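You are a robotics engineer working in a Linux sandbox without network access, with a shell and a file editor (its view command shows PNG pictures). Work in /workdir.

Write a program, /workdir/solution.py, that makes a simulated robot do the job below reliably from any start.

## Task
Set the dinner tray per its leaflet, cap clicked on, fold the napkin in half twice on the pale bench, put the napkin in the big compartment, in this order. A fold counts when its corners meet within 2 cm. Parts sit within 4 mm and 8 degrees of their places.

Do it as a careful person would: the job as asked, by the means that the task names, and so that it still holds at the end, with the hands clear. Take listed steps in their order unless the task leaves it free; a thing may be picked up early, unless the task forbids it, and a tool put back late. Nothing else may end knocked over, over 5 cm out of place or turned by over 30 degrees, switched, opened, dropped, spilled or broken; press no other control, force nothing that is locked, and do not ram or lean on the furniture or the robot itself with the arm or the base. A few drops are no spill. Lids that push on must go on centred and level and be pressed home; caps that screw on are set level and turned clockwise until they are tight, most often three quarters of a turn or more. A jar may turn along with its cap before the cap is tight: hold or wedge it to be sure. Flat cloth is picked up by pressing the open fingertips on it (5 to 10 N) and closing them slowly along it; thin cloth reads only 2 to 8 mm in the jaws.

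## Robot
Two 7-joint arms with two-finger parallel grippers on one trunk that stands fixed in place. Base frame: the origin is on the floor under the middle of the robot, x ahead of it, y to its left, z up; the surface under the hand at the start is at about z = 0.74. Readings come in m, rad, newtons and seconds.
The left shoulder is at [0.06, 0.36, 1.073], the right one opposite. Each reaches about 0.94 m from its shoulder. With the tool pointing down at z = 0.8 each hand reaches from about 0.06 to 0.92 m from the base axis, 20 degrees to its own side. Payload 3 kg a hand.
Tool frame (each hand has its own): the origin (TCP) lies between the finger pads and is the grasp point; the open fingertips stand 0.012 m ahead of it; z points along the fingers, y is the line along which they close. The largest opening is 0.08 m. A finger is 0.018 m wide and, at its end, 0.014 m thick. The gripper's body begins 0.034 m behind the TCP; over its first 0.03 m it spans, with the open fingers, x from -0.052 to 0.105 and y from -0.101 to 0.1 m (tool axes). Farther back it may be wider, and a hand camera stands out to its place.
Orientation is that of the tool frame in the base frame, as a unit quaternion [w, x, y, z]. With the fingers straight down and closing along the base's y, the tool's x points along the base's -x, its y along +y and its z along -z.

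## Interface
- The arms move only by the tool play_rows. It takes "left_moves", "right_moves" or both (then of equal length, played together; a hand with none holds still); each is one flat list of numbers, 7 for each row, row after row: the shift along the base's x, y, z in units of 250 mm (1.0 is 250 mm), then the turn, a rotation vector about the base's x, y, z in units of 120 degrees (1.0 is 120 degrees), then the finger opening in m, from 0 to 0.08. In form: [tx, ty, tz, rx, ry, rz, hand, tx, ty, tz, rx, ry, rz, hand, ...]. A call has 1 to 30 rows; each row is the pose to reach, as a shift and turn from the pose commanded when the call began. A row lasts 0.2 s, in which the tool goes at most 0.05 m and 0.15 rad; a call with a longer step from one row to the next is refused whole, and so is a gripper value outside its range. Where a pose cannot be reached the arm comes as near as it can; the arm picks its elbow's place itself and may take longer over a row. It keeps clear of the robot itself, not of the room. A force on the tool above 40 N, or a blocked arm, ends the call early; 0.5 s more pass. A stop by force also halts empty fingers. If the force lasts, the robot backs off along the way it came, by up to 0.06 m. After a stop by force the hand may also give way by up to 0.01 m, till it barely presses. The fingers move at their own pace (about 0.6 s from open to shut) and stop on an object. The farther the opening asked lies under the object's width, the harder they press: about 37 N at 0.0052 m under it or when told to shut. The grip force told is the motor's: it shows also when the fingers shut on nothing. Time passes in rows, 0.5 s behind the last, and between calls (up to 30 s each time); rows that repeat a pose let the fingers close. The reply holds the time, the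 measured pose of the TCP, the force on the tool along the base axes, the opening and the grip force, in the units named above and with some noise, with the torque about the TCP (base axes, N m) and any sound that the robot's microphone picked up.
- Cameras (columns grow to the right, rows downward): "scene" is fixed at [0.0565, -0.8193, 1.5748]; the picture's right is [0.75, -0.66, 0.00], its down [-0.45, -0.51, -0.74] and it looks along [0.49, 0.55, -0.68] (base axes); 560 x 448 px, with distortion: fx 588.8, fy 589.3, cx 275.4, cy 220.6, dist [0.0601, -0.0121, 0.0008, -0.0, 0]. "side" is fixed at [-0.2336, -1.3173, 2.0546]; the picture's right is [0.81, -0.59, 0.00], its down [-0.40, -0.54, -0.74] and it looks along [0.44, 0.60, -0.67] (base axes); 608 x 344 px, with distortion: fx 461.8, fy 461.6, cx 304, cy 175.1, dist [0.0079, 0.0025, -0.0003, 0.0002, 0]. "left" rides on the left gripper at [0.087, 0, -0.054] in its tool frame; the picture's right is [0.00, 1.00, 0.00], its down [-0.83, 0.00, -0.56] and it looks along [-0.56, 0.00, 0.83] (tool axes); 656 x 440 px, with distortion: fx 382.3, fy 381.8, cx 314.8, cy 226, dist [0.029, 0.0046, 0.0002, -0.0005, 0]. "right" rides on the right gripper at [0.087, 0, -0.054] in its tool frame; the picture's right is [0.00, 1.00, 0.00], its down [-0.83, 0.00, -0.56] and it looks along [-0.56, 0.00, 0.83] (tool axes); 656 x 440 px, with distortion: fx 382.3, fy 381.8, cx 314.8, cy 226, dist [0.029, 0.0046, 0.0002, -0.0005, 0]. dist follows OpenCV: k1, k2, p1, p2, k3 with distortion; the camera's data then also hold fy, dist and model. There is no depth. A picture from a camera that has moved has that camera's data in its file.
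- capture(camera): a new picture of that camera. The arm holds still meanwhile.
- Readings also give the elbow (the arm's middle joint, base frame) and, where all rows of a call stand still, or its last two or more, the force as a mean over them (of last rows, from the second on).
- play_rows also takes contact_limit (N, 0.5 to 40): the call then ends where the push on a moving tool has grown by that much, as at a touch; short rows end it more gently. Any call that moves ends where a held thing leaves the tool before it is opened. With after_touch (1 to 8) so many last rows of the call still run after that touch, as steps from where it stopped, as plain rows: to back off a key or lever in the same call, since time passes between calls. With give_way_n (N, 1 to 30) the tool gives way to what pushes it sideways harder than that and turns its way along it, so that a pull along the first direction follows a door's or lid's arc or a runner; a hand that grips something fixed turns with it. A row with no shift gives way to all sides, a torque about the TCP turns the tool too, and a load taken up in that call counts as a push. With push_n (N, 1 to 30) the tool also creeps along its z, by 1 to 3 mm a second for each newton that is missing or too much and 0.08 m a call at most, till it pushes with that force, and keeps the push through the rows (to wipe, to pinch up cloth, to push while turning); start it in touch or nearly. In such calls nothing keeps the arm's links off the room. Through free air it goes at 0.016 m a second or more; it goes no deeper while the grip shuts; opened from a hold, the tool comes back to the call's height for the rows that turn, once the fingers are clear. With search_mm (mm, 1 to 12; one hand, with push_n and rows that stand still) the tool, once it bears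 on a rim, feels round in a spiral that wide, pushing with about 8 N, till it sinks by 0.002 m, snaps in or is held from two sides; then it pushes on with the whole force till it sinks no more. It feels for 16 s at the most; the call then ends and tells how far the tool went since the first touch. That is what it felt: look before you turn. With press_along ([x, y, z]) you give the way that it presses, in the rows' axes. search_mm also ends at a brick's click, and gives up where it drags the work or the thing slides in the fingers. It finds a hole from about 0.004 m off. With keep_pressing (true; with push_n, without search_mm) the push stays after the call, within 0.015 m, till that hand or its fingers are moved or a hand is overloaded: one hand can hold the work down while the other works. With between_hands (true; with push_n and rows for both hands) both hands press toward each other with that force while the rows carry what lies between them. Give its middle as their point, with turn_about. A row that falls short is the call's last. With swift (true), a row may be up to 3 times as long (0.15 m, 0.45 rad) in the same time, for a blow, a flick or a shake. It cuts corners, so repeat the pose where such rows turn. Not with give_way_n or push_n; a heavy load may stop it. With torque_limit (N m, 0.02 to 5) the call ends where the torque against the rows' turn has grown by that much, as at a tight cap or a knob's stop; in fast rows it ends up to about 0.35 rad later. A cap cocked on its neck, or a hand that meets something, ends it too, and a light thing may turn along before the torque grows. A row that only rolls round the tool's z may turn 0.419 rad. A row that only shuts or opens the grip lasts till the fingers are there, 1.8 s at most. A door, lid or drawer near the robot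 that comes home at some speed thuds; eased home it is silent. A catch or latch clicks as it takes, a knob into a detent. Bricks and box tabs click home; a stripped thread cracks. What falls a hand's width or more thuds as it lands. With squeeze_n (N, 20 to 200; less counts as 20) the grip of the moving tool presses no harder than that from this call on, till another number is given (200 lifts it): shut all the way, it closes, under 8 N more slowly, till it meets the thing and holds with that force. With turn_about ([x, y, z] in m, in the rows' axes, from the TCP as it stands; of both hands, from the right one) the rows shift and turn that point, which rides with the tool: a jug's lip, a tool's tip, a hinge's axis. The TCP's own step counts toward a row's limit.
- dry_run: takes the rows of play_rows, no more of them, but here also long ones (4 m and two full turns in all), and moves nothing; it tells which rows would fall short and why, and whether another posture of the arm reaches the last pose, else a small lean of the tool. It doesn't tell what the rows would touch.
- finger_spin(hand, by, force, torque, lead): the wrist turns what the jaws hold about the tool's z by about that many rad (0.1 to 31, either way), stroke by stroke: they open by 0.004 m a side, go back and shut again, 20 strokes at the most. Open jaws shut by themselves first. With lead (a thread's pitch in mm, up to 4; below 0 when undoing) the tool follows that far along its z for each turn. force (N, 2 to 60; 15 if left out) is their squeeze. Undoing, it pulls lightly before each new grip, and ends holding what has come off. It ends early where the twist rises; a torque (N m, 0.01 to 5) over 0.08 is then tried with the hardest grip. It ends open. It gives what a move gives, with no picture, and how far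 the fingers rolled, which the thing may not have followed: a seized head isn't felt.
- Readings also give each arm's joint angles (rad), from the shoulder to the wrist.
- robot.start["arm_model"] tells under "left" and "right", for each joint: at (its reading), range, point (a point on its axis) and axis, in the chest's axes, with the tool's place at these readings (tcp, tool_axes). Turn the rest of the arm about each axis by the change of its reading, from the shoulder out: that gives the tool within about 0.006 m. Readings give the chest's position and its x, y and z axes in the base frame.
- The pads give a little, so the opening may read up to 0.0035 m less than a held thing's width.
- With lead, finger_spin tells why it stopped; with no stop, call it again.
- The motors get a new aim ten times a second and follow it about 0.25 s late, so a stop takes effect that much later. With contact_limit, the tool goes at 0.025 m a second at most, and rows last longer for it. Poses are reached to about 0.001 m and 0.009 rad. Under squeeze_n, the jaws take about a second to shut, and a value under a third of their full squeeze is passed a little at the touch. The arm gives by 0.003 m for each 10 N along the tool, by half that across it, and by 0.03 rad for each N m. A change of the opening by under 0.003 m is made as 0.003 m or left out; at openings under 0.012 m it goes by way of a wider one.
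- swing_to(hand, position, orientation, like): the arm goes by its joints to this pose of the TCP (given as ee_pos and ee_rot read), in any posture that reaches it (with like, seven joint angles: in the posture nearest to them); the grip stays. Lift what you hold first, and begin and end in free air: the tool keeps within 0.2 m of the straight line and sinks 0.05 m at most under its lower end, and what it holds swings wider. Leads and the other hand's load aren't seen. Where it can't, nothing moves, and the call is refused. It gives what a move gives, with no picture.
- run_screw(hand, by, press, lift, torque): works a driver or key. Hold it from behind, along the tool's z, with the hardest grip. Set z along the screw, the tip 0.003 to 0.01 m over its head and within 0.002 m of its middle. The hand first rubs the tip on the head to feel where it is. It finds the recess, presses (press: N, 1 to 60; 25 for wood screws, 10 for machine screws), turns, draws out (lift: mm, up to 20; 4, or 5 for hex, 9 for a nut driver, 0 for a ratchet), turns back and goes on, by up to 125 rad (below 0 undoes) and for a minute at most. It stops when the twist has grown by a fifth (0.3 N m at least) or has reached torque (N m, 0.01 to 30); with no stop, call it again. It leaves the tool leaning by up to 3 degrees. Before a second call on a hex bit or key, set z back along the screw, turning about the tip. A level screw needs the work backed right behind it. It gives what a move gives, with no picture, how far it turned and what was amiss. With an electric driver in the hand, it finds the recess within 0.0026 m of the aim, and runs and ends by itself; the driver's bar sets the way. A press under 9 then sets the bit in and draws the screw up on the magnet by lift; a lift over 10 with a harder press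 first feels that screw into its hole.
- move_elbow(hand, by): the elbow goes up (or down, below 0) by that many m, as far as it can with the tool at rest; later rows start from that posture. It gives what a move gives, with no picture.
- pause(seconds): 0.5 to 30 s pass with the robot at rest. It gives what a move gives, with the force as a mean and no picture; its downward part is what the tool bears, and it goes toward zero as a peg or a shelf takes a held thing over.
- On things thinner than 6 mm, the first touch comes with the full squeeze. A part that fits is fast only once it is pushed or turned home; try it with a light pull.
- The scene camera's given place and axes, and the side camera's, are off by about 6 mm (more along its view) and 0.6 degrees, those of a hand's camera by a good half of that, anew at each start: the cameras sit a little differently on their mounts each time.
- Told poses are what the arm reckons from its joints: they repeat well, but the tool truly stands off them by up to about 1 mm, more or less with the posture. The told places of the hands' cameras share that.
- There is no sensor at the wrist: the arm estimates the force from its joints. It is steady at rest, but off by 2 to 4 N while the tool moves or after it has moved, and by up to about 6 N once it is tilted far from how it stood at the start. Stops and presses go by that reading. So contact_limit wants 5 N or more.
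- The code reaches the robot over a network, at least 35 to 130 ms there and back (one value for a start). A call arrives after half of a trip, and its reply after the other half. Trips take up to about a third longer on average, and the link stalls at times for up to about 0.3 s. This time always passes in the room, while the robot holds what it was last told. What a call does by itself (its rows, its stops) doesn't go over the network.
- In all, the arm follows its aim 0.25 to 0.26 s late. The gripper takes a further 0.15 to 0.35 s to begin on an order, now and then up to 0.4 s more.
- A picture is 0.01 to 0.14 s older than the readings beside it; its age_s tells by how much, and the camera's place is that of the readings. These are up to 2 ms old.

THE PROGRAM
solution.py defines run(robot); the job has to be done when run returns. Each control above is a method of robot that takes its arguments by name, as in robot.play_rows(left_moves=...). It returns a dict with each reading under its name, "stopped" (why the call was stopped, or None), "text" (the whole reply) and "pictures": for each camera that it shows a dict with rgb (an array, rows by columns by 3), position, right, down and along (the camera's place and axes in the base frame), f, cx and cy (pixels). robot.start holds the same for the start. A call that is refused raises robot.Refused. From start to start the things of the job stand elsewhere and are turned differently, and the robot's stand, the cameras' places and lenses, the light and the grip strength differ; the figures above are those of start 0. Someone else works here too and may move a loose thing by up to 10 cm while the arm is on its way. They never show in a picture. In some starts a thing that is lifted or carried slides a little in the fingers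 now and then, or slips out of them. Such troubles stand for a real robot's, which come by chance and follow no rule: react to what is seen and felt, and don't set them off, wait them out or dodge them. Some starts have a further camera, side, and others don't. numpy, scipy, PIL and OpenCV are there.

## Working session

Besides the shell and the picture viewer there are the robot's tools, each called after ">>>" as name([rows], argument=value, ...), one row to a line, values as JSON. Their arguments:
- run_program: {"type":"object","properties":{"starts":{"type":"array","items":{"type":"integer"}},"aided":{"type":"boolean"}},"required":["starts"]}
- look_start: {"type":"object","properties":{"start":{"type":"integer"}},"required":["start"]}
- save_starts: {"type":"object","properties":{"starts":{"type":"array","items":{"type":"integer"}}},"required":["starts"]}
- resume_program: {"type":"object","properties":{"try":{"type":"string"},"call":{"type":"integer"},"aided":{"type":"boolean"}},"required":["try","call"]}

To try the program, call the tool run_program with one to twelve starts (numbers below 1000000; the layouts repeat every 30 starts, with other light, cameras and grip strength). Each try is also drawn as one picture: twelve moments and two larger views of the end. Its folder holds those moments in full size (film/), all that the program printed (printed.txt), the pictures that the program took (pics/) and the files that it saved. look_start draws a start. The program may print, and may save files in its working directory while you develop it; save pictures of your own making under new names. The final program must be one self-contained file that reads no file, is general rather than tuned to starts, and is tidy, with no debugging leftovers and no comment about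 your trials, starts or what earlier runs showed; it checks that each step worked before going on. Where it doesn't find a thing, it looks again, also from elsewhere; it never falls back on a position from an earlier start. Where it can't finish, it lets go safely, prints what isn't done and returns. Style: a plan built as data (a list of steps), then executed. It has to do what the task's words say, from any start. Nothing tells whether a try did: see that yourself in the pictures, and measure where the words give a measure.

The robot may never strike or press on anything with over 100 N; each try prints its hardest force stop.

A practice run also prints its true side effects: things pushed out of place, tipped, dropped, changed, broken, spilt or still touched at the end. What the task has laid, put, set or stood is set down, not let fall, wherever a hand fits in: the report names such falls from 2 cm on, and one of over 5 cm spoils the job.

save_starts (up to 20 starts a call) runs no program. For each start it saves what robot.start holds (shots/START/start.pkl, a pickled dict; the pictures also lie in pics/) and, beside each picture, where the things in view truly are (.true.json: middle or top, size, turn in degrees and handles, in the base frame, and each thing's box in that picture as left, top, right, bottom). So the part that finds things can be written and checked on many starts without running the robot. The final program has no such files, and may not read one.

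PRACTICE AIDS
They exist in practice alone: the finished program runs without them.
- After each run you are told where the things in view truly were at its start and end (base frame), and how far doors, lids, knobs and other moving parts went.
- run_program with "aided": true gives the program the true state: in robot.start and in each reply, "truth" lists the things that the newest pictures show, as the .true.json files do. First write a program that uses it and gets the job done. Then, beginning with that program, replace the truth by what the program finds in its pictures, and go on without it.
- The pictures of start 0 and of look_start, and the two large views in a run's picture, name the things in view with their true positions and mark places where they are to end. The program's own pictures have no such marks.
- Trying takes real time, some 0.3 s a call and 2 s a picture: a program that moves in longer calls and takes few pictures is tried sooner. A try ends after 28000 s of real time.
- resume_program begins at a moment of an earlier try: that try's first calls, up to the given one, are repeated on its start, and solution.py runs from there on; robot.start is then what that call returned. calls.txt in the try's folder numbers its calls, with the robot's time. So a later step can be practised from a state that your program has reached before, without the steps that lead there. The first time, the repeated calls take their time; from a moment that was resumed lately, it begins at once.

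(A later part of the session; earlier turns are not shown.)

```bash
cd /workdir; ls; wc -l src/*.py; cat tools/cl.sh; cat dev/t2.py; tail -5 solution.py
```

```text
dev
pics
runs
shots
solution.py
src
start0
tools
variant
view
   89 src/a_base.py
  134 src/b_arms.py
  197 src/c_view.py
   89 src/d_things.py
  162 src/e_parts.py
  141 src/f_job.py
  361 src/g_tray.py
   62 src/h_cloth.py
  264 src/i_fold.py
   42 src/z_plan.py
 1541 total
#!/bin/bash
for r in "$@"; do echo "== $r"; sed -n '/^STEP \(spread\|smooth\|fold\|put the nap\)/,$p' /workdir/runs/$r/log.txt | grep -E "^(STEP|C |N |P |[a-z].*: |The job|Not done|Traceback|  File|[A-Za-z]*Error)|stopped|REFUSED" | grep -v "^STEP.*check_" | sed 's/stops so far.*//; s/ rt=[0-9.]*//; s/, /,/g' | cut -c1-${W:-190}; done
def note_truth(tag,part,pose,score=None):
    ts=[t for t in SPY[0].truth or [] if part.name in t['name'] and (part is not CUP or 'lid' not in t['name'])]
    if not ts: print('T',tag,part.name,pose,score); return
    t=min(ts,key=lambda t:norm(pose[:3]-t['centre'])); print('T',tag,part.name,'err',((pose[:3]-t['centre'])*1000).round(1),'tilt',round(pose[3],1),t['tilt'],'yaw',round(pose[4]),score and round(score,2))
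def spy(name,after):
    f=globals()[name]
    def g(*a,**k):
        r=f(*a,**k); after(r,*a,**k); return r
    globals()[name]=g
spy('measure',lambda r,job,part,*a: note_truth('measure',part,r) if r is not None else print('T measure none',part.name))
spy('find_lying',lambda r,*a: print('T   lying',[(p.round(3),round(float(s),2)) for p,s in r]))
spy('find_part',lambda r,view,part,m,tilt: sys._getframe(2).f_code.co_name!='parts_in' and print('T   close',tilt,[(round(p[3]),round(float(s),2)) for p,s in r[:3]]))
spy('parts_in',lambda r,job,view,part,tilt: print('T found',part.name,tilt,[round(float(s),2) for _,s in r]) if tilt and part is not STICK or not r or r[-1][1]<.6 else 0)
spy('survey',lambda r,job: print('T survey',job.tray,job.prep,job.leaflet,job.edge,job.mount['right']))
def nap():
    t=[t for t in SPY[0].truth or [] if t['name']=='napkin']
    return (np.array(t[0]['own_corners']),t[0]) if t else (None,None)
def nap_line():
    C,t=nap()
    if C is None: return 'no truth'
    d=lambda i,j: round(1000*norm(C[i]-C[j]))
    return f"{(C*1000).round().astype(int).tolist()} open {t['lies_open']} d01 {d(0,1)} d23 {d(2,3)} d03 {d(0,3)} d12 {d(1,2)} d02 {d(0,2)} d13 {d(1,3)}".replace(', ',',')
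_ci=Cloth.__init__
def _cloth(self,*a,**k):
    _ci(self,*a,**k)
    print('C',sys._getframe(2).f_code.co_name,self.whole,f'{self.area/NAPKIN**2:.3f}',(self.corners*1000).round().astype(int).tolist(),[round(1000*self.side(k,(k+1)%4)) for k in range(4)]); print('N',nap_line())
Cloth.__init__=_cloth
spy('pinch',lambda r,arms,grips,*a,**k: print('P',[(h,arms.opening(h),arms.state[h+'_grasp_force']) for h in grips]))
spy('left_sees',lambda r,*a: print('C left sees',r))
_attempt=attempt
def attempt(job,action,step):
    print('STEP',step.what,action.__name__,'call',SPY[0].n); _attempt(job,action,step)
    if action is check_seat: print('T offsets',{s.part.name:(o*1000).round(1).tolist() for s,o in job.offsets.items()},job.tray)
run=harness(run)
def attempt(job,action,step):
    print('STEP',step.what,action.__name__,'call',SPY[0].n); _attempt(job,action,step)
    if action is check_seat: print('T offsets',{s.part.name:(o*1000).round(1).tolist() for s,o in job.offsets.items()},job.tray)
run=harness(run)
preset(7)
```

```bash
cd /workdir; cat src/h_cloth.py src/i_fold.py
```

```text
# ---------------------------------------------------------------- seeing the napkin

NAPKIN = 0.32               # the length of its side
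CLOTH = BENCH + 0.004       # the height at which its edges lie
DIAGONALS = np.array([[-1, 1], [-1, -1], [1, -1], [1, 1]]) / math.sqrt(2)
NEAR_LEFT, NEAR_RIGHT, FAR_RIGHT, FAR_LEFT = range(4)


def disc(size):
    return cv2.getStructuringElement(cv2.MORPH_ELLIPSE, (size, size))


class Cloth:
    """The napkin in one picture: the points that it covers, a mm apart, and its four outermost corners."""

    def __init__(self, view, within, z=CLOTH):
        grid = grid_round(view.on_plane(view.centre, BENCH)[0], 0.33, 0.001)
        yellow = view.from_above(-view.blue * (view.red > 0.05) * (view.red < 0.6), grid, z)
        body = cv2.morphologyEx(np.uint8((yellow > 0.7) & within(grid)), cv2.MORPH_OPEN, disc(3))
        line = cv2.morphologyEx(view.from_above(-view.blue, grid, z), cv2.MORPH_TOPHAT, disc(7)) > 0.07
        hem = line & (yellow > 0.3) & within(grid) & (cv2.dilate(body, disc(25)) > 0)     # beyond a white stripe
        mask = ndimage.binary_fill_holes(cv2.morphologyEx(body | hem, cv2.MORPH_CLOSE, disc(17)))
        found = patches(cv2.morphologyEx(np.uint8(mask), cv2.MORPH_OPEN, disc(5)), 2500)
        if not found:
            raise Failed("the napkin is not in the picture")
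        self.points = grid[found[0]]
        self.whole = view.shows(view.project(at(self.points, z)), 5).all()
        self.area = len(self.points) * 0.001 ** 2
        self.yaw = wrap(cv2.minAreaRect(self.points.astype(np.float32))[2], 90)
        self.corners = np.array([self.outermost(placed(way, (0, 0, self.yaw))) for way in DIAGONALS])
        self.middle = self.corners.mean(0)

    def outermost(self, way):
        reach = self.points @ way
        tip = self.points[reach > reach.max() - 0.002].mean(0)
        return tip + 0.004 * np.asarray(way)

    def side(self, first, second):
        return norm(self.corners[first] - self.corners[second])


def on_bench(job):
    return lambda points: points[..., 0] > job.edge + 0.002


def see_napkin(job, hand, height, z=CLOTH):
    """Looks straight down on the napkin where it was last seen or laid; if it isn't there, all over the bench."""
    spots = [] if job.napkin is None else [job.napkin]
    for spot in spots + [placed(offset, job.prep) for offset in ((0.18, 0.12), (0.05, -0.3), (0.2, -0.1), (0.0, 0.1))]:
        for _ in range(2):
            waypoint = looking_at(spot + (0.08 * height, 0), height, *((-45, 25) if hand == "left" else (0, 34)))
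            try:
                cloth = Cloth(job.look(hand, waypoint), on_bench(job), z)
            except Failed:
                break
            job.napkin = spot = cloth.middle
            if cloth.whole:
                return cloth
            height = max(height, 0.43)
    raise Failed("the napkin is nowhere to be seen")


# ---------------------------------------------------------------- handling the napkin

SPREAD, SMOOTH, FOLDED_ONCE, FOLDED_TWICE, STOWED = "spread", "smooth", "folded once", "folded twice", "stowed"
INSET = 0.02                # how far from both its edges a corner is pinched
HOLD_SPAN = 0.256           # between the hands that hold two such corners
ASIDE = {"left": (np.array([0.45, 0.30, 1.05]), down(0), WIDE), "right": (np.array([0.52, -0.52, 1.08]), down(0), WIDE)}


def abreast(middle, span, yaws, angle=90.0, pitches=(0, 0), opening=None):
    """Waypoints for both hands' fingertips, the left one at this bearing from the right one; the yaws hold for 90."""
    half = at(heading(angle), 0) * span / 2
    return {hand: tips_at(np.add(middle, sign * half), down(angle - 90 + yaw, pitch), opening)
            for hand, sign, yaw, pitch in zip(HANDS, (1, -1), yaws, pitches)}


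def line_of_hands(arms):
    """The middle between both hands' fingertips, their span, and the left one's bearing from the right one."""
    left, right = (arms.tips(hand)[:2] for hand in HANDS)
    return (left + right) / 2, norm(left - right), bearing(left - right) % 360


def leaflet_foot(job, *ys):
    return min(job.leaflet[0] - (y - job.leaflet[1]) * math.tan(math.radians(job.leaflet[2])) for y in ys)


def free_bench(job):
    """The least and the greatest y between the two trays."""
    return placed(rectangle(*TRAY_SIZE), job.tray)[:, 1].max(), placed(rectangle(*PREP_SIZE), job.prep)[:, 1].min()


def has_cloth(arms, hand):
    return 0.0012 < arms.opening(hand) < 0.013


def keep_hold(arms, *hands):
    if not all(has_cloth(arms, hand) for hand in hands):
        raise Failed("the napkin has slipped")


def pinch(arms, grips, opening, push=12, step=0.004, tilts=(0, 0)):
    """Presses the open fingers on the cloth and shuts them. grips: {hand: (spot, rotation, outward)}.

    Given an outward way, the inner finger stays and the outer one, tilted down on the bench, scoops up the edge."""
    def poses(hands, gap, z):
        tilt, waypoints = np.interp(gap, (0.012, opening), tilts[::-1]), {}
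        for hand in hands:
            spot, rotation, outward = grips[hand]
            tipping = Rotation.from_rotvec(at(left_of(outward), 0) * tilt, degrees=True)
            waypoints[hand] = tips_at(at(spot - np.multiply(outward, opening - max(gap, 0.003)) / 2, z),
                                      tipping * rotation, gap)
        return waypoints

    empty, low = list(grips), BENCH + 0.0062
    for _ in range(2):
        arms.go(poses(empty, opening, BENCH + 0.05), poses(empty, opening, BENCH + 0.025), squeeze_n=200)
        arms.go(poses(empty, opening, low), speed=0.06)
        gaps = np.r_[[opening] * 6, np.arange(opening - step, 0.0119, -step), 0.006, 0, 0, 0]
        rows = [poses(empty, gap, low) for gap in gaps]
        arms.follow({hand: [row[hand] for row in rows] for hand in empty}, push_n=push, press_along=[0, 0, -1])
        arms.follow({hand: [(None, None, 0.0), (arms.pos(hand) + 0.008 * UP,)] for hand in empty}, speed=0.06)
        empty = [hand for hand in empty if not has_cloth(arms, hand)]
        if not empty:
            return
    raise Failed("the fingers did not get hold of the napkin")


def corner_grip(job, corner, inward, yaw):
    """A pinch across a corner, turned from the yaw liked as little as keeps the fingers off the trays."""
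    tips = hand_underside(0.04)
    spot = corner + INSET * math.sqrt(2) * heading(inward)
    for turn in (0, -10, 10, -20, 20, -30, 30):
        if job.floor(placed(tips[tips[:, 2] < 0], (*spot, yaw + turn)), 0.002).max() == BENCH:
            break
    return spot, down(yaw + turn), np.zeros(2)


def take_edge(job, heap):
    """Draws out the corner that sticks out of the heap, till the next one shows, and takes both."""
    arms = job.arms
    arms.travel(left=ASIDE["left"][:1] + (down(-45), WIDE))
    grip = corner_grip(job, heap.outermost(DIAGONALS[NEAR_RIGHT]), 45, 25)
    arms.travel(right=tips_at(at(grip[0], BENCH + 0.09), grip[1], 0.04))
    pinch(arms, {"right": grip}, 0.04)
    goal = (grip[0][0] + 0.005, heap.points[:, 1].max() - 0.285)
    arms.go({"right": tips_at(at(grip[0], BENCH + 0.035), grip[1])},
            {"right": tips_at(at(goal, BENCH + 0.03), down(0))}, speed=0.12)
    keep_hold(arms, "right")
    drawn = Cloth(job.look("left", looking_at(heap.corners[NEAR_LEFT], 0.30, -45, 25)), on_bench(job))
    corner = drawn.outermost(DIAGONALS[NEAR_LEFT])
    inward = bearing(goal - INSET * np.ones(2) - corner) + 45
    grip = corner_grip(job, corner, inward, inward)
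    arms.travel(left=tips_at(at(grip[0], BENCH + 0.09), grip[1], 0.04))
    pinch(arms, {"left": grip}, 0.04)


def spread(job, _):
    """Lifts the napkin by two corners and lays it out toward the robot, between the trays."""
    arms = job.arms
    take_edge(job, see_napkin(job, "left", 0.32))
    middle, span, angle = line_of_hands(arms)
    y = free_bench(job)[0] + 0.193
    far = min(job.edge + 0.34, leaflet_foot(job, y - 0.16, y + 0.16) - 0.025)

    def held(ahead, z, yaw=20, opening=None):
        return abreast((job.edge + ahead, y, z), HOLD_SPAN, (-45, yaw), opening=opening)

    arms.go({hand: (at(arms.pos(hand), BENCH + 0.065),) for hand in HANDS},
            abreast(at(middle, 0.91), HOLD_SPAN, (-45, 10), angle),
            abreast(at(middle - (0.04, 0.06), 1.07), HOLD_SPAN, (-45, 20), (angle + 90) / 2),
            abreast((job.edge + 0.2, y + 0.16, 1.07), HOLD_SPAN, (-45, 20)), held(0.2, 1.07),
            held(far - job.edge, 1.06), speed=0.15)
    keep_hold(arms, *HANDS)
    job.napkin = np.array([job.edge + 0.17, y])
    arms.go(held(far - job.edge, 1.02), held(0.205, 0.90), held(0.135, 0.825, -15), held(0.085, 0.80, -15),
            held(0.073, 0.765, -15), held(0.06, 0.747, -15), speed=0.1)
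    arms.go(*[held(0.06 - gap / 5, 0.747, -15, gap) for gap in (0.014, 0.022, 0.03, 0.04, 0.04)],
            held(0.054, 0.775, -15), held(0.074, 0.81, -15), held(0.115, 0.88, -15), speed=0.1)


def overlook(job, height, z=CLOTH):
    """Has the right camera look at the napkin, with the left hand out of the way."""
    if job.arms.pos("left")[1] < ASIDE["left"][0][1] - 0.15:
        job.arms.travel(left=ASIDE["left"])
    job.cloth = see_napkin(job, "right", height, z)
    return job.cloth


def check_spread(job, result):
    cloth = overlook(job, 0.42)
    if cloth.area > 0.78 * NAPKIN ** 2:
        job.done.add(result)


def smooth(job, _):
    """Strokes the near corners outward with the shut left fingertips, which pulls out the pleats."""
    arms, cloth = job.arms, job.cloth
    arms.travel(right=ASIDE["right"])
    for near, far, yaw, aside in ((NEAR_LEFT, FAR_LEFT, 0, 0.010), (NEAR_RIGHT, FAR_RIGHT, -90, -0.018)):
        start = cloth.corners[near] - 0.017 * placed(DIAGONALS[near], (0, 0, cloth.yaw))
        end = start + (-np.clip(NAPKIN - 0.004 - cloth.side(near, far), 0.010, 0.035), aside)
        arms.travel(left=tips_at(at(start, BENCH + 0.015), down(yaw), 0.0))
        arms.move("left", *[tips_at(at(spot, BENCH - 0.0005), down(yaw)) for spot in (start, start, end, end)],
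                  speed=0.04)
        arms.rise("left", 0.06)


def check_smooth(job, result):
    cloth = overlook(job, 0.42)
    if cloth.area > 0.9 * NAPKIN ** 2:
        job.done.add(result)


def fold_once(job, _):
    """Pinches up the middle line, lifts till both halves hang, and lays them down along it toward the dinner tray."""
    arms, corners, opening = job.arms, job.cloth.corners, 0.045
    near, far = corners[[NEAR_LEFT, NEAR_RIGHT]].mean(0), corners[[FAR_LEFT, FAR_RIGHT]].mean(0)
    ahead = unit(far - near)
    near, far = near + 0.018 * ahead + 0.0075 * left_of(ahead), far - 0.014 * ahead + 0.0075 * left_of(ahead)
    middle, span, angle = (near + far) / 2, norm(far - near), bearing(ahead) + 180
    arms.travel(left=tips_at(at(near + (0.07, 0.25), 0.92), down(0), opening),
                right=tips_at(at(far - (0.02, 0.08), 0.92), down(0), opening))
    arms.go(abreast(at(middle, 0.82), span, (-90, -90), angle))
    pinch(arms, {hand: (spot, down(angle - 180), np.zeros(2)) for hand, spot in zip(HANDS, (near, far))},
          opening, 14, 0.008)
    x, y, drop = job.edge + 0.172, free_bench(job)[1] - 0.03, (NAPKIN - opening) / 2
    taut = min(span + 0.006, 0.292)
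    back = np.clip(x + 0.222 - leaflet_foot(job, y - 0.04, y - 0.18), 0, 0.048)     # room for the second fold

    def held(along, z, back=0.0, gap=None):
        return abreast((x - back, y - along, z), taut, (-90, -90), 180, opening=gap)

    arms.go(abreast(at(middle, 0.80), span, (-90, -90), angle),
            abreast(at(middle + (0, 0.04), 0.915), taut, (-90, -90), angle), held(0, BENCH + drop + 0.03), speed=0.1)
    keep_hold(arms, *HANDS)
    job.napkin = np.array([x - back, y - 0.11])
    arms.go(held(0.005, BENCH + drop + 0.005), held(drop + 0.015, 0.765), held(drop + 0.024, 0.753),
            held(drop + 0.03, 0.75, back), speed=0.08)
    arms.go(held(drop + 0.03, 0.75, back, 0.025), held(drop + 0.052, 0.755, back), held(drop + 0.052, 0.85, back / 2),
            speed=0.08)


def check_fold_once(job, result):
    cloth = overlook(job, 0.38)
    if cloth.side(FAR_LEFT, FAR_RIGHT) < 0.175:
        job.done.add(result)


def left_sees(job, way, within):
    """The napkin's outermost point this way, as the left camera shows it from where it is."""
    return Cloth(job.look("left"), lambda points: on_bench(job)(points) & within(points)).outermost(way)


def fold_twice(job, _):
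    """Scoops up the strip's far end with both hands and lays it back on the near end."""
    arms, corners, bite = job.arms, job.cloth.corners, 0.042
    outward = unit(corners[[FAR_LEFT, FAR_RIGHT]].mean(0) - corners[[NEAR_LEFT, NEAR_RIGHT]].mean(0))
    across, angle, opening = left_of(outward), bearing(outward) + 90, bite + 0.012
    spots = [corners[corner] + shift * across + (opening / 2 - bite) * outward
             for corner, shift in ((FAR_LEFT, -0.017), (FAR_RIGHT, 0.016))]
    middle, span, yaws, leans = np.mean(spots, 0), norm(spots[0] - spots[1]), (-90, 90), (-14, -14)
    arms.travel(**abreast(at(middle - (0.03, 0), 0.92), 0.3, yaws, angle, (0, -15), opening))
    arms.go(abreast(at(middle, 0.835), span + 0.01, yaws, angle, leans))
    error = left_sees(job, placed(DIAGONALS[FAR_LEFT], (0, 0, angle - 90)), lambda points: True) - corners[FAR_LEFT]
    pinch(arms, {"left": (spots[0], down(angle - 180), outward), "right": (spots[1], down(angle, -15), outward)},
          opening, tilts=(1.3, 3.0))
    middle, span, angle = line_of_hands(arms)
    beside = corners[FAR_LEFT][1] - middle[1]

    def held(xy, z, gap=None):
        return abreast(at(xy, z), span, yaws, 90, leans, gap)

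    top = np.array([min(middle[0] + 0.066, leaflet_foot(job, middle[1] - 0.1, middle[1] + 0.1) - 0.015), middle[1]])
    arms.go(abreast(at(middle, 0.77), span, yaws, angle, (0, -15)), held(middle, 0.82), held(top, 0.895),
            held(top - (0.072, 0), 0.875), held(top - (0.122, 0), 0.835), speed=0.08)
    keep_hold(arms, *HANDS)
    free = left_sees(job, DIAGONALS[NEAR_LEFT], lambda points: points[..., 0] < top[0] - 0.15) - error
    if norm(free - top - (-0.207, beside)) > 0.04:
        raise Failed("the napkin's free end does not lie straight")
    end, job.napkin = free - (0, beside), free + (0.08, -0.08)

    def over(ahead, z, gap=None):
        return held(end + (ahead, 0), z, gap)

    arms.go(over(0.053, 0.795), over(0.038, 0.775), speed=0.06)
    arms.go(*[over(0.038, 0.775, 0.05)] * 4)
    arms.go(over(0.058, 0.795), over(0.062, 0.795, 0.0), over(0.062, 0.775), over(0.062, 0.751), over(0.014, 0.751),
            over(0.014, 0.745), over(0.014, 0.745), speed=0.06)
    arms.go(over(0.014, 0.83, 0.05), speed=0.1)


def check_fold_twice(job, result):
    cloth = overlook(job, 0.28)
    if max(cloth.side(k, (k + 1) % 4) for k in range(4)) < 0.185:
        job.done.add(result)


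def stow(job, _):
    """Scoops up the folded napkin by its closed corner and draws it over the rim into the compartment."""
    arms, corners, bite = job.arms, job.cloth.corners, 0.055
    along, opening = unit(corners[FAR_RIGHT] - corners[NEAR_RIGHT]), bite + 0.012
    outward, yaw = -left_of(along), bearing(along)
    spot = corners[FAR_RIGHT] - 0.033 * along + (opening / 2 - bite - 0.002) * outward
    arms.travel(right=tips_at(at(spot, 0.84), down(yaw), opening))
    pinch(arms, {"right": (spot, down(yaw), outward)}, opening, tilts=(1.0, 2.5))
    tips, job.napkin = arms.tips("right")[:2], placed(COMPARTMENT, job.tray)

    def held(local, z, turn, gap=None):
        return {"right": tips_at(at(placed(local, job.tray), z), down(job.tray[2] + turn), gap)}

    end = np.add(COMPARTMENT, (0.072, -0.09)) + seen_from(tips, (*corners[FAR_RIGHT], yaw))
    arms.go({"right": tips_at(at(tips, 0.785), down(yaw))}, speed=0.05)
    arms.go(held((0.054, 0.185), 0.785, -20), held((0.049, 0.045), 0.785, -40), held(end + (-0.055, 0.035), 0.785, -30),
            held(end, 0.775, 0), held(end, 0.765, 0), speed=0.08)
    keep_hold(arms, "right")
    arms.go(*[held(end - (0, gap / 2), 0.765, 0, gap) for gap in np.r_[np.arange(0.014, opening, 0.008), opening]],
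            held(end - (0, opening / 2), 0.815, 0), speed=0.06)


def check_stowed(job, result):
    cloth = overlook(job, 0.30, CLOTH + 0.007)
    if np.all(np.abs(seen_from(cloth.points, job.tray) - COMPARTMENT) < np.divide(COMPARTMENT_SIZE, 2) + 0.004):
        job.done.add(result)
```

```bash
cd /workdir; cat src/z_plan.py src/f_job.py src/b_arms.py; cat dev/harness.py
```

```text
# ---------------------------------------------------------------- the plan

# A step acts, and its check then notes in job.done whether the result is there; it may also strike earlier ones.
Step = namedtuple("Step", "what result act check tries")
PLAN = [
    Step("look round", SURVEYED, lambda job, _: survey(job), None, 3),
    Step("stand the tea cup in its well", CUP_SEAT, fill_seat, check_seat, 6),
    Step("stand the dipping dish in its well", DISH_SEAT, fill_seat, check_seat, 6),
    Step("put the lid on the cup", LID_SEAT, fill_seat, check_seat, 6),
    Step("stand the vinegar flask in its well", FLASK_SEAT, fill_seat, check_seat, 6),
    Step("click the cap on the flask", CAP_SEAT, fill_seat, check_seat, 6),
    Step("lay the first chopstick in the slot", INNER_STICK_SEAT, fill_seat, check_seat, 6),
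    Step("lay the second chopstick in the slot", OUTER_STICK_SEAT, fill_seat, check_seat, 6),
    Step("spread the napkin on the bench", SPREAD, spread, check_spread, 1),
    Step("smooth the napkin", SMOOTH, smooth, check_smooth, 2),
    Step("fold the napkin in half", FOLDED_ONCE, fold_once, check_fold_once, 1),
    Step("fold it in half again", FOLDED_TWICE, fold_twice, check_fold_twice, 1),
    Step("put the napkin in the big compartment", STOWED, stow, check_stowed, 1),
]


def attempt(job, action, step):
    """Runs a step's act or check; if that fails, the hands let go."""
    try:
        action(job, step.result)
    except (Failed, job.arms.robot.Refused) as trouble:
        print(f"{step.what}: {trouble}")
        let_go(job)


def run(robot):
    job, tried = Job(robot), Counter()
    while open_steps := [step for step in PLAN if step.result not in job.done]:
        step = open_steps[0]
        if tried[step.what] == step.tries:
            print("Not done:", "; ".join(step.what for step in open_steps))
            return
        tried[step.what] += 1
        attempt(job, step.act, step)
        if step.check:
            attempt(job, step.check, step)
    print("The job is done.")
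# ---------------------------------------------------------------- what is known of the scene

class Job:
    def __init__(self, robot):
        self.arms = Arms(robot)
        self.mount = {hand: np.zeros(6) for hand in HANDS}
        self.cast = {}
        self.done = set()       # the results that have been checked and still hold
        self.edge = None        # x of the bench's front edge
        self.leaflet = self.tray = self.prep = None         # poses (x, y, yaw)
        self.loose = {part: [] for part in PARTS}           # poses (middle, tilt, yaw) of parts yet to be set
        self.offsets = {}       # for each filled seat, how far its part stands off it
        self.in_vain = []       # poses at which a closer look showed nothing
        self.lost_at = None     # where the right hand was when a step last failed
        self.napkin = None      # where the napkin was last seen or laid
        self.cloth = None       # how it lay at the last check

    def look(self, hand, waypoint=None):
        if waypoint is not None:
            self.arms.travel(**{hand: waypoint})
        picture = self.arms.call("capture", camera=hand)["pictures"][hand]
        if hand not in self.cast:
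            self.cast[hand] = View(picture).colour_cast()
        return View(picture, self.mount[hand], self.cast[hand], self.arms.opening(hand))

    def seat_pose(self, seat):
        """The pose of the part that sits, or is to sit, in a seat."""
        xy = placed(np.add(seat.spot, self.offsets.get(seat, self.offsets.get(seat.under, 0))), self.tray)
        if seat.part is STICK:
            return np.r_[xy, seat.foot + STICK.radius, 90, self.tray[2] + 90]
        return np.r_[xy, seat.foot + seat.part.height / 2, 0, 0]

    def floor(self, xy, margin=0.0):
        """The height of the bench and the trays at these points, with all that is raised widened by a margin."""
        z = np.full(xy.shape[:-1], BENCH)
        for pose, relief in ((self.prep, PREP_RELIEF), (self.tray, TRAY_RELIEF)):
            local = seen_from(xy, pose)
            for middle, size, height, raised in relief:
                z[np.all(np.abs(local - middle) < np.divide(size, 2) + raised * margin, -1)] = height
        return z

    def heights(self, xy, margin, without=None):
        """The same with the leaflet and the parts, but for the one at the pose given."""
        behind, aside = np.moveaxis(seen_from(xy, self.leaflet), -1, 0)
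        facing = np.abs(aside + LEAFLET_WIDTH / 2) < LEAFLET_WIDTH / 2 + margin
        z = np.maximum(self.floor(xy, margin), BENCH + facing * np.minimum((behind + margin) * LEAFLET_RISE, LEAFLET_HEIGHT))
        things = [(part, pose) for part, poses in self.loose.items() for pose in poses if pose is not without]
        for part, pose in things + [(seat.part, self.seat_pose(seat)) for seat in self.offsets]:
            upright, lying = np.abs(heading(pose[3]))
            along, across = np.abs(np.moveaxis(seen_from(xy, pose[[0, 1, 4]]), -1, 0))
            near = np.hypot(np.maximum(along - lying * part.height / 2, 0), across) < part.radius + margin
            z = np.maximum(z, near * (pose[2] + upright * part.height / 2 + lying * part.radius))
        return z

    def lowest(self, xy, yaw, underside, margin, without=None):
        """The lowest TCP height at which an upright hand, with these points as its underside, touches nothing."""
        return np.max(self.heights(placed(underside, (xy[0], xy[1], yaw)), margin, without) - underside[:, 2])


def hand_underside(opening):
    """Points of the fingers, knuckles, body and camera of an upright hand at yaw 0, from its TCP."""
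    boxes = ((-0.010, 0.010, opening / 2 + 0.015, -TIP), (-0.014, 0.014, opening / 2 + 0.024, 0.012),
             (-0.032, 0.032, 0.101, 0.034), (-0.107, 0.0, 0.024, 0.034))
    faces = [np.meshgrid(np.linspace(near, far, math.ceil((far - near) / 0.007) + 1),
                         np.linspace(-half, half, math.ceil(half / 0.0035) + 1), z) for near, far, half, z in boxes]
    return np.concatenate([np.stack(face, -1).reshape(-1, 3) for face in faces])


def let_go(job):
    """Sets down whatever the hands hold, and takes them up."""
    arms = job.arms
    job.lost_at = arms.pos("right")[:2]
    for hand in HANDS:
        if arms.holds(hand):
            arms.move(hand, (at(arms.pos(hand), BENCH + TIP + 0.004),), speed=0.025, contact_limit=6)
            arms.move(hand, (None, None, min(WIDE, arms.opening(hand) + 0.012)))
    for hand in HANDS:
        if arms.pos(hand)[2] < SAFE_HEIGHT - 0.01:
            outward = unit(arms.pos(hand)[:2] - SHOULDER[hand])
            arms.rise(hand, 0.04)
            arms.move(hand, (at(arms.pos(hand)[:2] + 0.01 * outward, SAFE_HEIGHT),))


# ---------------------------------------------------------------- the first look round

AHEAD_OF_RIGHT = ((0.56, -0.50), (0.60, -0.25), (0.60, -0.68), (0.52, 0.0))
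PARKED = {"left": (np.array([0.45, 0.45, 1.08]), down(0), WIDE), "right": (np.array([0.45, -0.55, 1.05]), down(0), WIDE)}


def look_down_on(job, xy, height=0.30, pitch=15.0, turn=0.0):
    """A picture of a spot by the right hand's camera, from as near as that hand gets."""
    away = np.asarray(xy[:2]) - SHOULDER["right"]
    spot = SHOULDER["right"] + unit(away) * np.clip(norm(away), 0.38, 0.66)
    return job.look("right", looking_at(spot, height, np.clip(bearing(away) - 15, 0, 30) + turn, pitch))


def search_tray(job, spots, colour, size, height, pitch):
    """Looks at spot after spot till a tray shows whole; gives its rough pose and the picture."""
    for spot in spots:
        for _ in range(2):
            view = look_down_on(job, spot, height, pitch)
            pose, whole = find_box(view, colour(view), size, TRAY_TOP, spot)
            if whole:
                return pose, view
            if pose is None:
                break
            spot = pose[:2] + np.clip(2 * (pose[:2] - spot), -0.04, 0.04)
    raise Failed("a tray is nowhere to be seen")


def find_dinner_tray(job):
    rough, view = search_tray(job, AHEAD_OF_RIGHT, tray_colour, TRAY_SIZE, 0.45, 34)
    job.tray = fit_tray([view], rough, job.mount["right"], 0)[0]
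    return view


def survey(job):
    """Finds the trays, the bench's edge and the leaflet, and how the right camera sits on its mount."""
    job.arms.travel(left=PARKED["left"])
    views = [find_dinner_tray(job)]
    for yaw, z in ((-60, 0.94), (30, 0.94), (120, 0.94), (120, 0.86), (30, 0.86), (-60, 0.86)):
        job.arms.go({"right": (at(placed((-0.03, 0), job.tray), z), down(yaw))})
        views.append(job.look("right"))
    tray, mount, traced = fit_tray(views, job.tray, np.zeros(6), 1)
    if traced < 0.55:
        raise Failed("the dinner tray did not keep still")
    job.tray, job.mount["right"] = tray, mount
    job.leaflet = job.edge = None
    for y in (-0.2, -0.3, -0.1):
        if job.leaflet is None:
            job.leaflet = find_leaflet(job.look("right", looking_at((0.72, y), 0.40, 0, 8)))
        if job.edge is None:
            job.edge = find_bench_edge(job.look("right", looking_at((0.44, y), 0.30, 0, 34)), y)
    if job.leaflet is None or job.edge is None:
        raise Failed("the leaflet or the bench's edge is not to be seen")
    rough, view = search_tray(job, ((0.47, 0.08), (0.50, -0.12), (0.58, 0.1)), prep_colour, PREP_SIZE, 0.36, 15)
    job.prep = fit_prep_tray(view, rough)
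    note_parts(job, view)
    job.done.add(SURVEYED)


# ---------------------------------------------------------------- arms

SHOULDER = {"left": np.array([0.06, 0.36]), "right": np.array([0.06, -0.36])}
WRIST_MIDDLE = {"left": -45.0, "right": 45.0}   # the middle of the yaw's range, from the arm's bearing
WRIST_SWING = 150.0
SAFE_HEIGHT = 0.89                              # the TCP passes over all that lies on the bench


def free_yaw(hand, xy, yaw):
    """The yaw as the wrist counts it at this spot, and how far it lies from the end of its range."""
    middle = bearing(xy[:2] - SHOULDER[hand]) + WRIST_MIDDLE[hand]
    return middle + wrap(yaw - middle), WRIST_SWING - abs(wrap(yaw - middle))


class Arms:
    """Moves the hands through waypoints (position, rotation, opening); None keeps the last value."""

    def __init__(self, robot):
        self.robot = robot
        self.state = robot.start
        self.snaps = 0          # how often the microphone has heard something click home
        self.grip = {hand: min(WIDE, robot.start[hand + "_opening"]) for hand in HANDS}

    def pos(self, hand):
        return np.array(self.state[hand + "_ee_pos"], float)

    def rot(self, hand):
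        w, x, y, z = self.state[hand + "_ee_rot"]
        return Rotation.from_quat([x, y, z, w])

    def tips(self, hand):
        return self.pos(hand) + self.rot(hand).apply([0, 0, TIP])

    def yaw(self, hand):
        return free_yaw(hand, self.pos(hand), bearing(self.rot(hand).apply([0, 1, 0])) - 90)[0]

    def opening(self, hand):
        return self.state[hand + "_opening"]

    def holds(self, hand):
        return self.opening(hand) > self.grip[hand] + 0.001 and self.state[hand + "_grasp_force"] > 1

    def call(self, name, **arguments):
        reply = getattr(self.robot, name)(**arguments)
        if "left_ee_pos" in reply:
            self.state = reply
        self.snaps += "snap" in reply["text"].partition("heard")[2]
        return reply

    def _rows(self, paths, speed, turn_speed):
        """Cuts the legs between waypoints into rows, the same number for both hands."""
        last = {hand: (self.pos(hand), self.rot(hand), self.grip[hand]) for hand in paths}
        rows = {hand: [] for hand in paths}
        for leg in zip(*paths.values()):
            goals, count = {}, 1
            for hand, waypoint in zip(paths, leg):
                given = tuple(waypoint) + (None,) * (3 - len(waypoint))
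                p, r, g = (old if new is None else new for old, new in zip(last[hand], given))
                goals[hand] = (np.asarray(p, float), r, g)
                count = max(count, math.ceil(norm(p - last[hand][0]) / (speed * ROW_TIME)),
                            math.ceil((r * last[hand][1].inv()).magnitude() / (turn_speed * ROW_TIME)))
            for hand, (p, r, g) in goals.items():
                p0, r0, _ = last[hand]
                turn = (r * r0.inv()).as_rotvec()
                rows[hand] += [(p0 + (p - p0) * k / count, Rotation.from_rotvec(turn * k / count) * r0, g)
                               for k in range(1, count + 1)]
            last = goals
        return rows

    def _moves(self, rows):
        moves = {}
        for hand, own in rows.items():
            p0, r0 = self.pos(hand), self.rot(hand)
            moves[hand + "_moves"] = [float(v) for p, r, g in own for v in (
                *((p - p0) / 0.25), *((r * r0.inv()).as_rotvec() / math.radians(120)), np.clip(g, 0, WIDE))]
        return moves

    def follow(self, paths, speed=0.2, turn_speed=0.7, **options):
        """Plays {hand: waypoints}; gives why it was stopped, or None."""
        rows = self._rows(paths, speed, turn_speed)
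        total = len(next(iter(rows.values())))
        size = math.ceil(total / math.ceil(total / 30))
        for first in range(0, total, size):
            part = {hand: own[first:first + size] for hand, own in rows.items()}
            reply = self.call("play_rows", **self._moves(part), **options)
            self.grip.update({hand: own[-1][2] for hand, own in part.items()})
            if reply["stopped"]:
                return reply["stopped"]
            for hand, own in part.items():
                p, r, _ = own[-1]
                if "push_n" not in options and (norm(self.pos(hand) - p) > 0.015
                                                or (self.rot(hand) * r.inv()).magnitude() > 0.08):
                    return f"the {hand} arm fell short"
        return None

    def move(self, hand, *waypoints, **options):
        return self.follow({hand: list(waypoints)}, **options)

    def go(self, *poses, **options):
        """Plays a list of {hand: waypoint}, which has to run through."""
        stopped = self.follow({hand: [pose[hand] for pose in poses] for hand in poses[0]}, **options)
        if stopped:
            raise Failed(stopped)

    def rise(self, hand, by, opening=None):
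        return self.move(hand, (self.pos(hand) + by * UP, None, opening), speed=0.12)

    def straighten(self, hand, slack=0.7):
        """Brings the elbow back over the line from shoulder to hand, if it has wandered off."""
        joints = self.state[hand + "_joint angles"]
        toward = math.radians(bearing(self.pos(hand)[:2] - SHOULDER[hand]))
        if max(abs(joints[2]), abs(joints[4])) > slack:
            self.go({hand: (at(self.pos(hand), max(self.pos(hand)[2], SAFE_HEIGHT + 0.06)),)})
            roll = toward - math.radians(self.yaw(hand))
            side = 1 if hand == "right" else -1
            self.call("swing_to", hand=hand, position=self.state[hand + "_ee_pos"],
                      orientation=self.state[hand + "_ee_rot"],
                      like=[side * toward, joints[1], 0.0, joints[3], 0.0, joints[5], side * roll])

    def travel(self, **goals):
        """Takes empty hands up, over and down to their waypoints, turning each wrist the way it can."""
        legs = [{}, {}, {}, {}]
        for hand, (position, rotation, opening) in goals.items():
            self.straighten(hand)
            here = self.pos(hand)
            first, last = (at(p, max(p[2], SAFE_HEIGHT)) for p in (here, position))
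            turn = free_yaw(hand, position, bearing(rotation.apply([0, 1, 0])) - 90)[0] - self.yaw(hand)
            halfway = Rotation.from_euler("z", -turn / 2, degrees=True) * rotation
            for leg, waypoint in zip(legs, [(first,), ((first + last) / 2, halfway, opening), (last, rotation),
                                            (position,)]):
                leg[hand] = waypoint
        self.go(*legs, speed=0.24)



# ================= dev harness
import sys,pickle,time,os,traceback
sys.path.insert(0,'/workdir/dev')
from dbg import Spy, quiet, start_no
REC=[]; SPY=[None]
def truth(name):
    return [t for t in SPY[0].truth or [] if t['name']==name]
_look=Job.look
def _rec_look(self,hand,waypoint=None,tag=None):
    v=_look(self,hand,waypoint); r=SPY[0]; f=sys._getframe(1)
    tag=tag or f.f_code.co_name
    pic=dict(r.pic['pictures'][hand]); pic['rgb']=cv2.imencode('.png',np.asarray(pic['rgb']))[1]
    REC.append((tag,hand,pic,r.pic.get('truth'),dict({k:v for k,v in r.last.items() if k.startswith(('left','right'))},call=r.n,mount=self.mount[hand],cast=self.cast[hand])))
    print('LOOK',len(REC)-1,tag,hand)
    v.truth=r.pic.get('truth'); v.index=len(REC)-1
    return v
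Job.look=_rec_look
def harness(body):
    def run(robot):
        quiet(); SPY[0]=Spy(robot)
        try: body(SPY[0])
        except Exception: print(traceback.format_exc())
        finally: pickle.dump(REC,open('rec.pkl','wb'))
    return run
def preset(n):
    """marks the first n seats as done after the survey"""
    s0=globals()['survey']
    def s(job):
        job.tray=None
        s0(job)
        for st in PLAN[1:1+n]: job.offsets[st.result]=np.zeros(2); job.done.add(st.result); job.loose[st.result.part]=[]
    globals()['survey']=s
```

>>> resume_program(try="079_start94", call=154, aided=true)

```text
start 94: the program ran to its end; ended at 588 s after 107 calls; force stops 0; side effects: none; picture: runs/081_start94/film.png
truly, at the start (base frame, m): tea cup middle [0.45, 0.169, 0.78], turned -92.0 degrees; dipping dish middle [0.447, 0.087, 0.757], turned -92.0 degrees; vinegar flask middle [0.444, 0.012, 0.779], turned -92.0 degrees; tea cup lid middle [0.526, 0.127, 0.758], turned -92.0 degrees; walnut chopstick middle [0.358, 0.093, 0.759], turned -92.0 degrees; walnut chopstick middle [0.392, 0.091, 0.759], turned -92.0 degrees; flask cap middle [0.523, 0.037, 0.754], turned -92.0 degrees; napkin middle [0.672, 0.264, 0.757], its own corners [[0.613, 0.327, 0.741], [0.594, 0.187, 0.741], [0.751, 0.198, 0.741], [0.734, 0.344, 0.741]], 25% lying open; pale bench top [0.696, -0.25, 0.74], turned -90.0 degrees; big compartment top [0.576, -0.525, 0.745], turned -90.0 degrees; grey prep tray middle [0.45, 0.089, 0.748], turned -92.0 degrees; dinner tray leaflet middle [0.847, -0.306, 0.873], turned -97.0 degrees; bamboo peg middle [0.509, 0.525, 0.791], turned -90.0 degrees; bamboo peg middle [0.465, 0.525, 0.791], turned -90.0 degrees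; bamboo peg middle [0.553, 0.525, 0.791], turned -90.0 degrees; bamboo peg middle [0.597, 0.525, 0.791], turned -90.0 degrees
truly, at the end (base frame, m): tea cup middle [0.429, -0.449, 0.781], turned -91.0 degrees; dipping dish middle [0.429, -0.525, 0.758], turned -51.0 degrees; vinegar flask middle [0.429, -0.601, 0.78], turned -92.0 degrees; tea cup lid middle [0.429, -0.449, 0.825], turned -96.0 degrees; walnut chopstick middle [0.369, -0.524, 0.757], turned -90.0 degrees; walnut chopstick middle [0.38, -0.524, 0.757], turned -90.0 degrees; flask cap middle [0.429, -0.601, 0.816], turned -152.0 degrees; napkin middle [0.579, -0.531, 0.752], its own corners [[0.499, -0.472, 0.746], [0.525, -0.441, 0.748], [0.492, -0.457, 0.748], [0.51, -0.449, 0.746]], 27% lying open; pale bench top [0.696, -0.25, 0.74], turned -90.0 degrees; big compartment top [0.577, -0.525, 0.745], turned -90.0 degrees; dinner tray middle [0.522, -0.525, 0.748], turned -90.0 degrees; dinner tray leaflet middle [0.847, -0.306, 0.873], turned -97.0 degrees; bamboo peg middle [0.597, 0.525, 0.791], turned -90.0 degrees; grey prep tray middle [0.45, 0.089, 0.748], turned -92.0 degrees; chopstick cup middle [0.686, 0.548, 0.79], turned -90.0 degrees
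```

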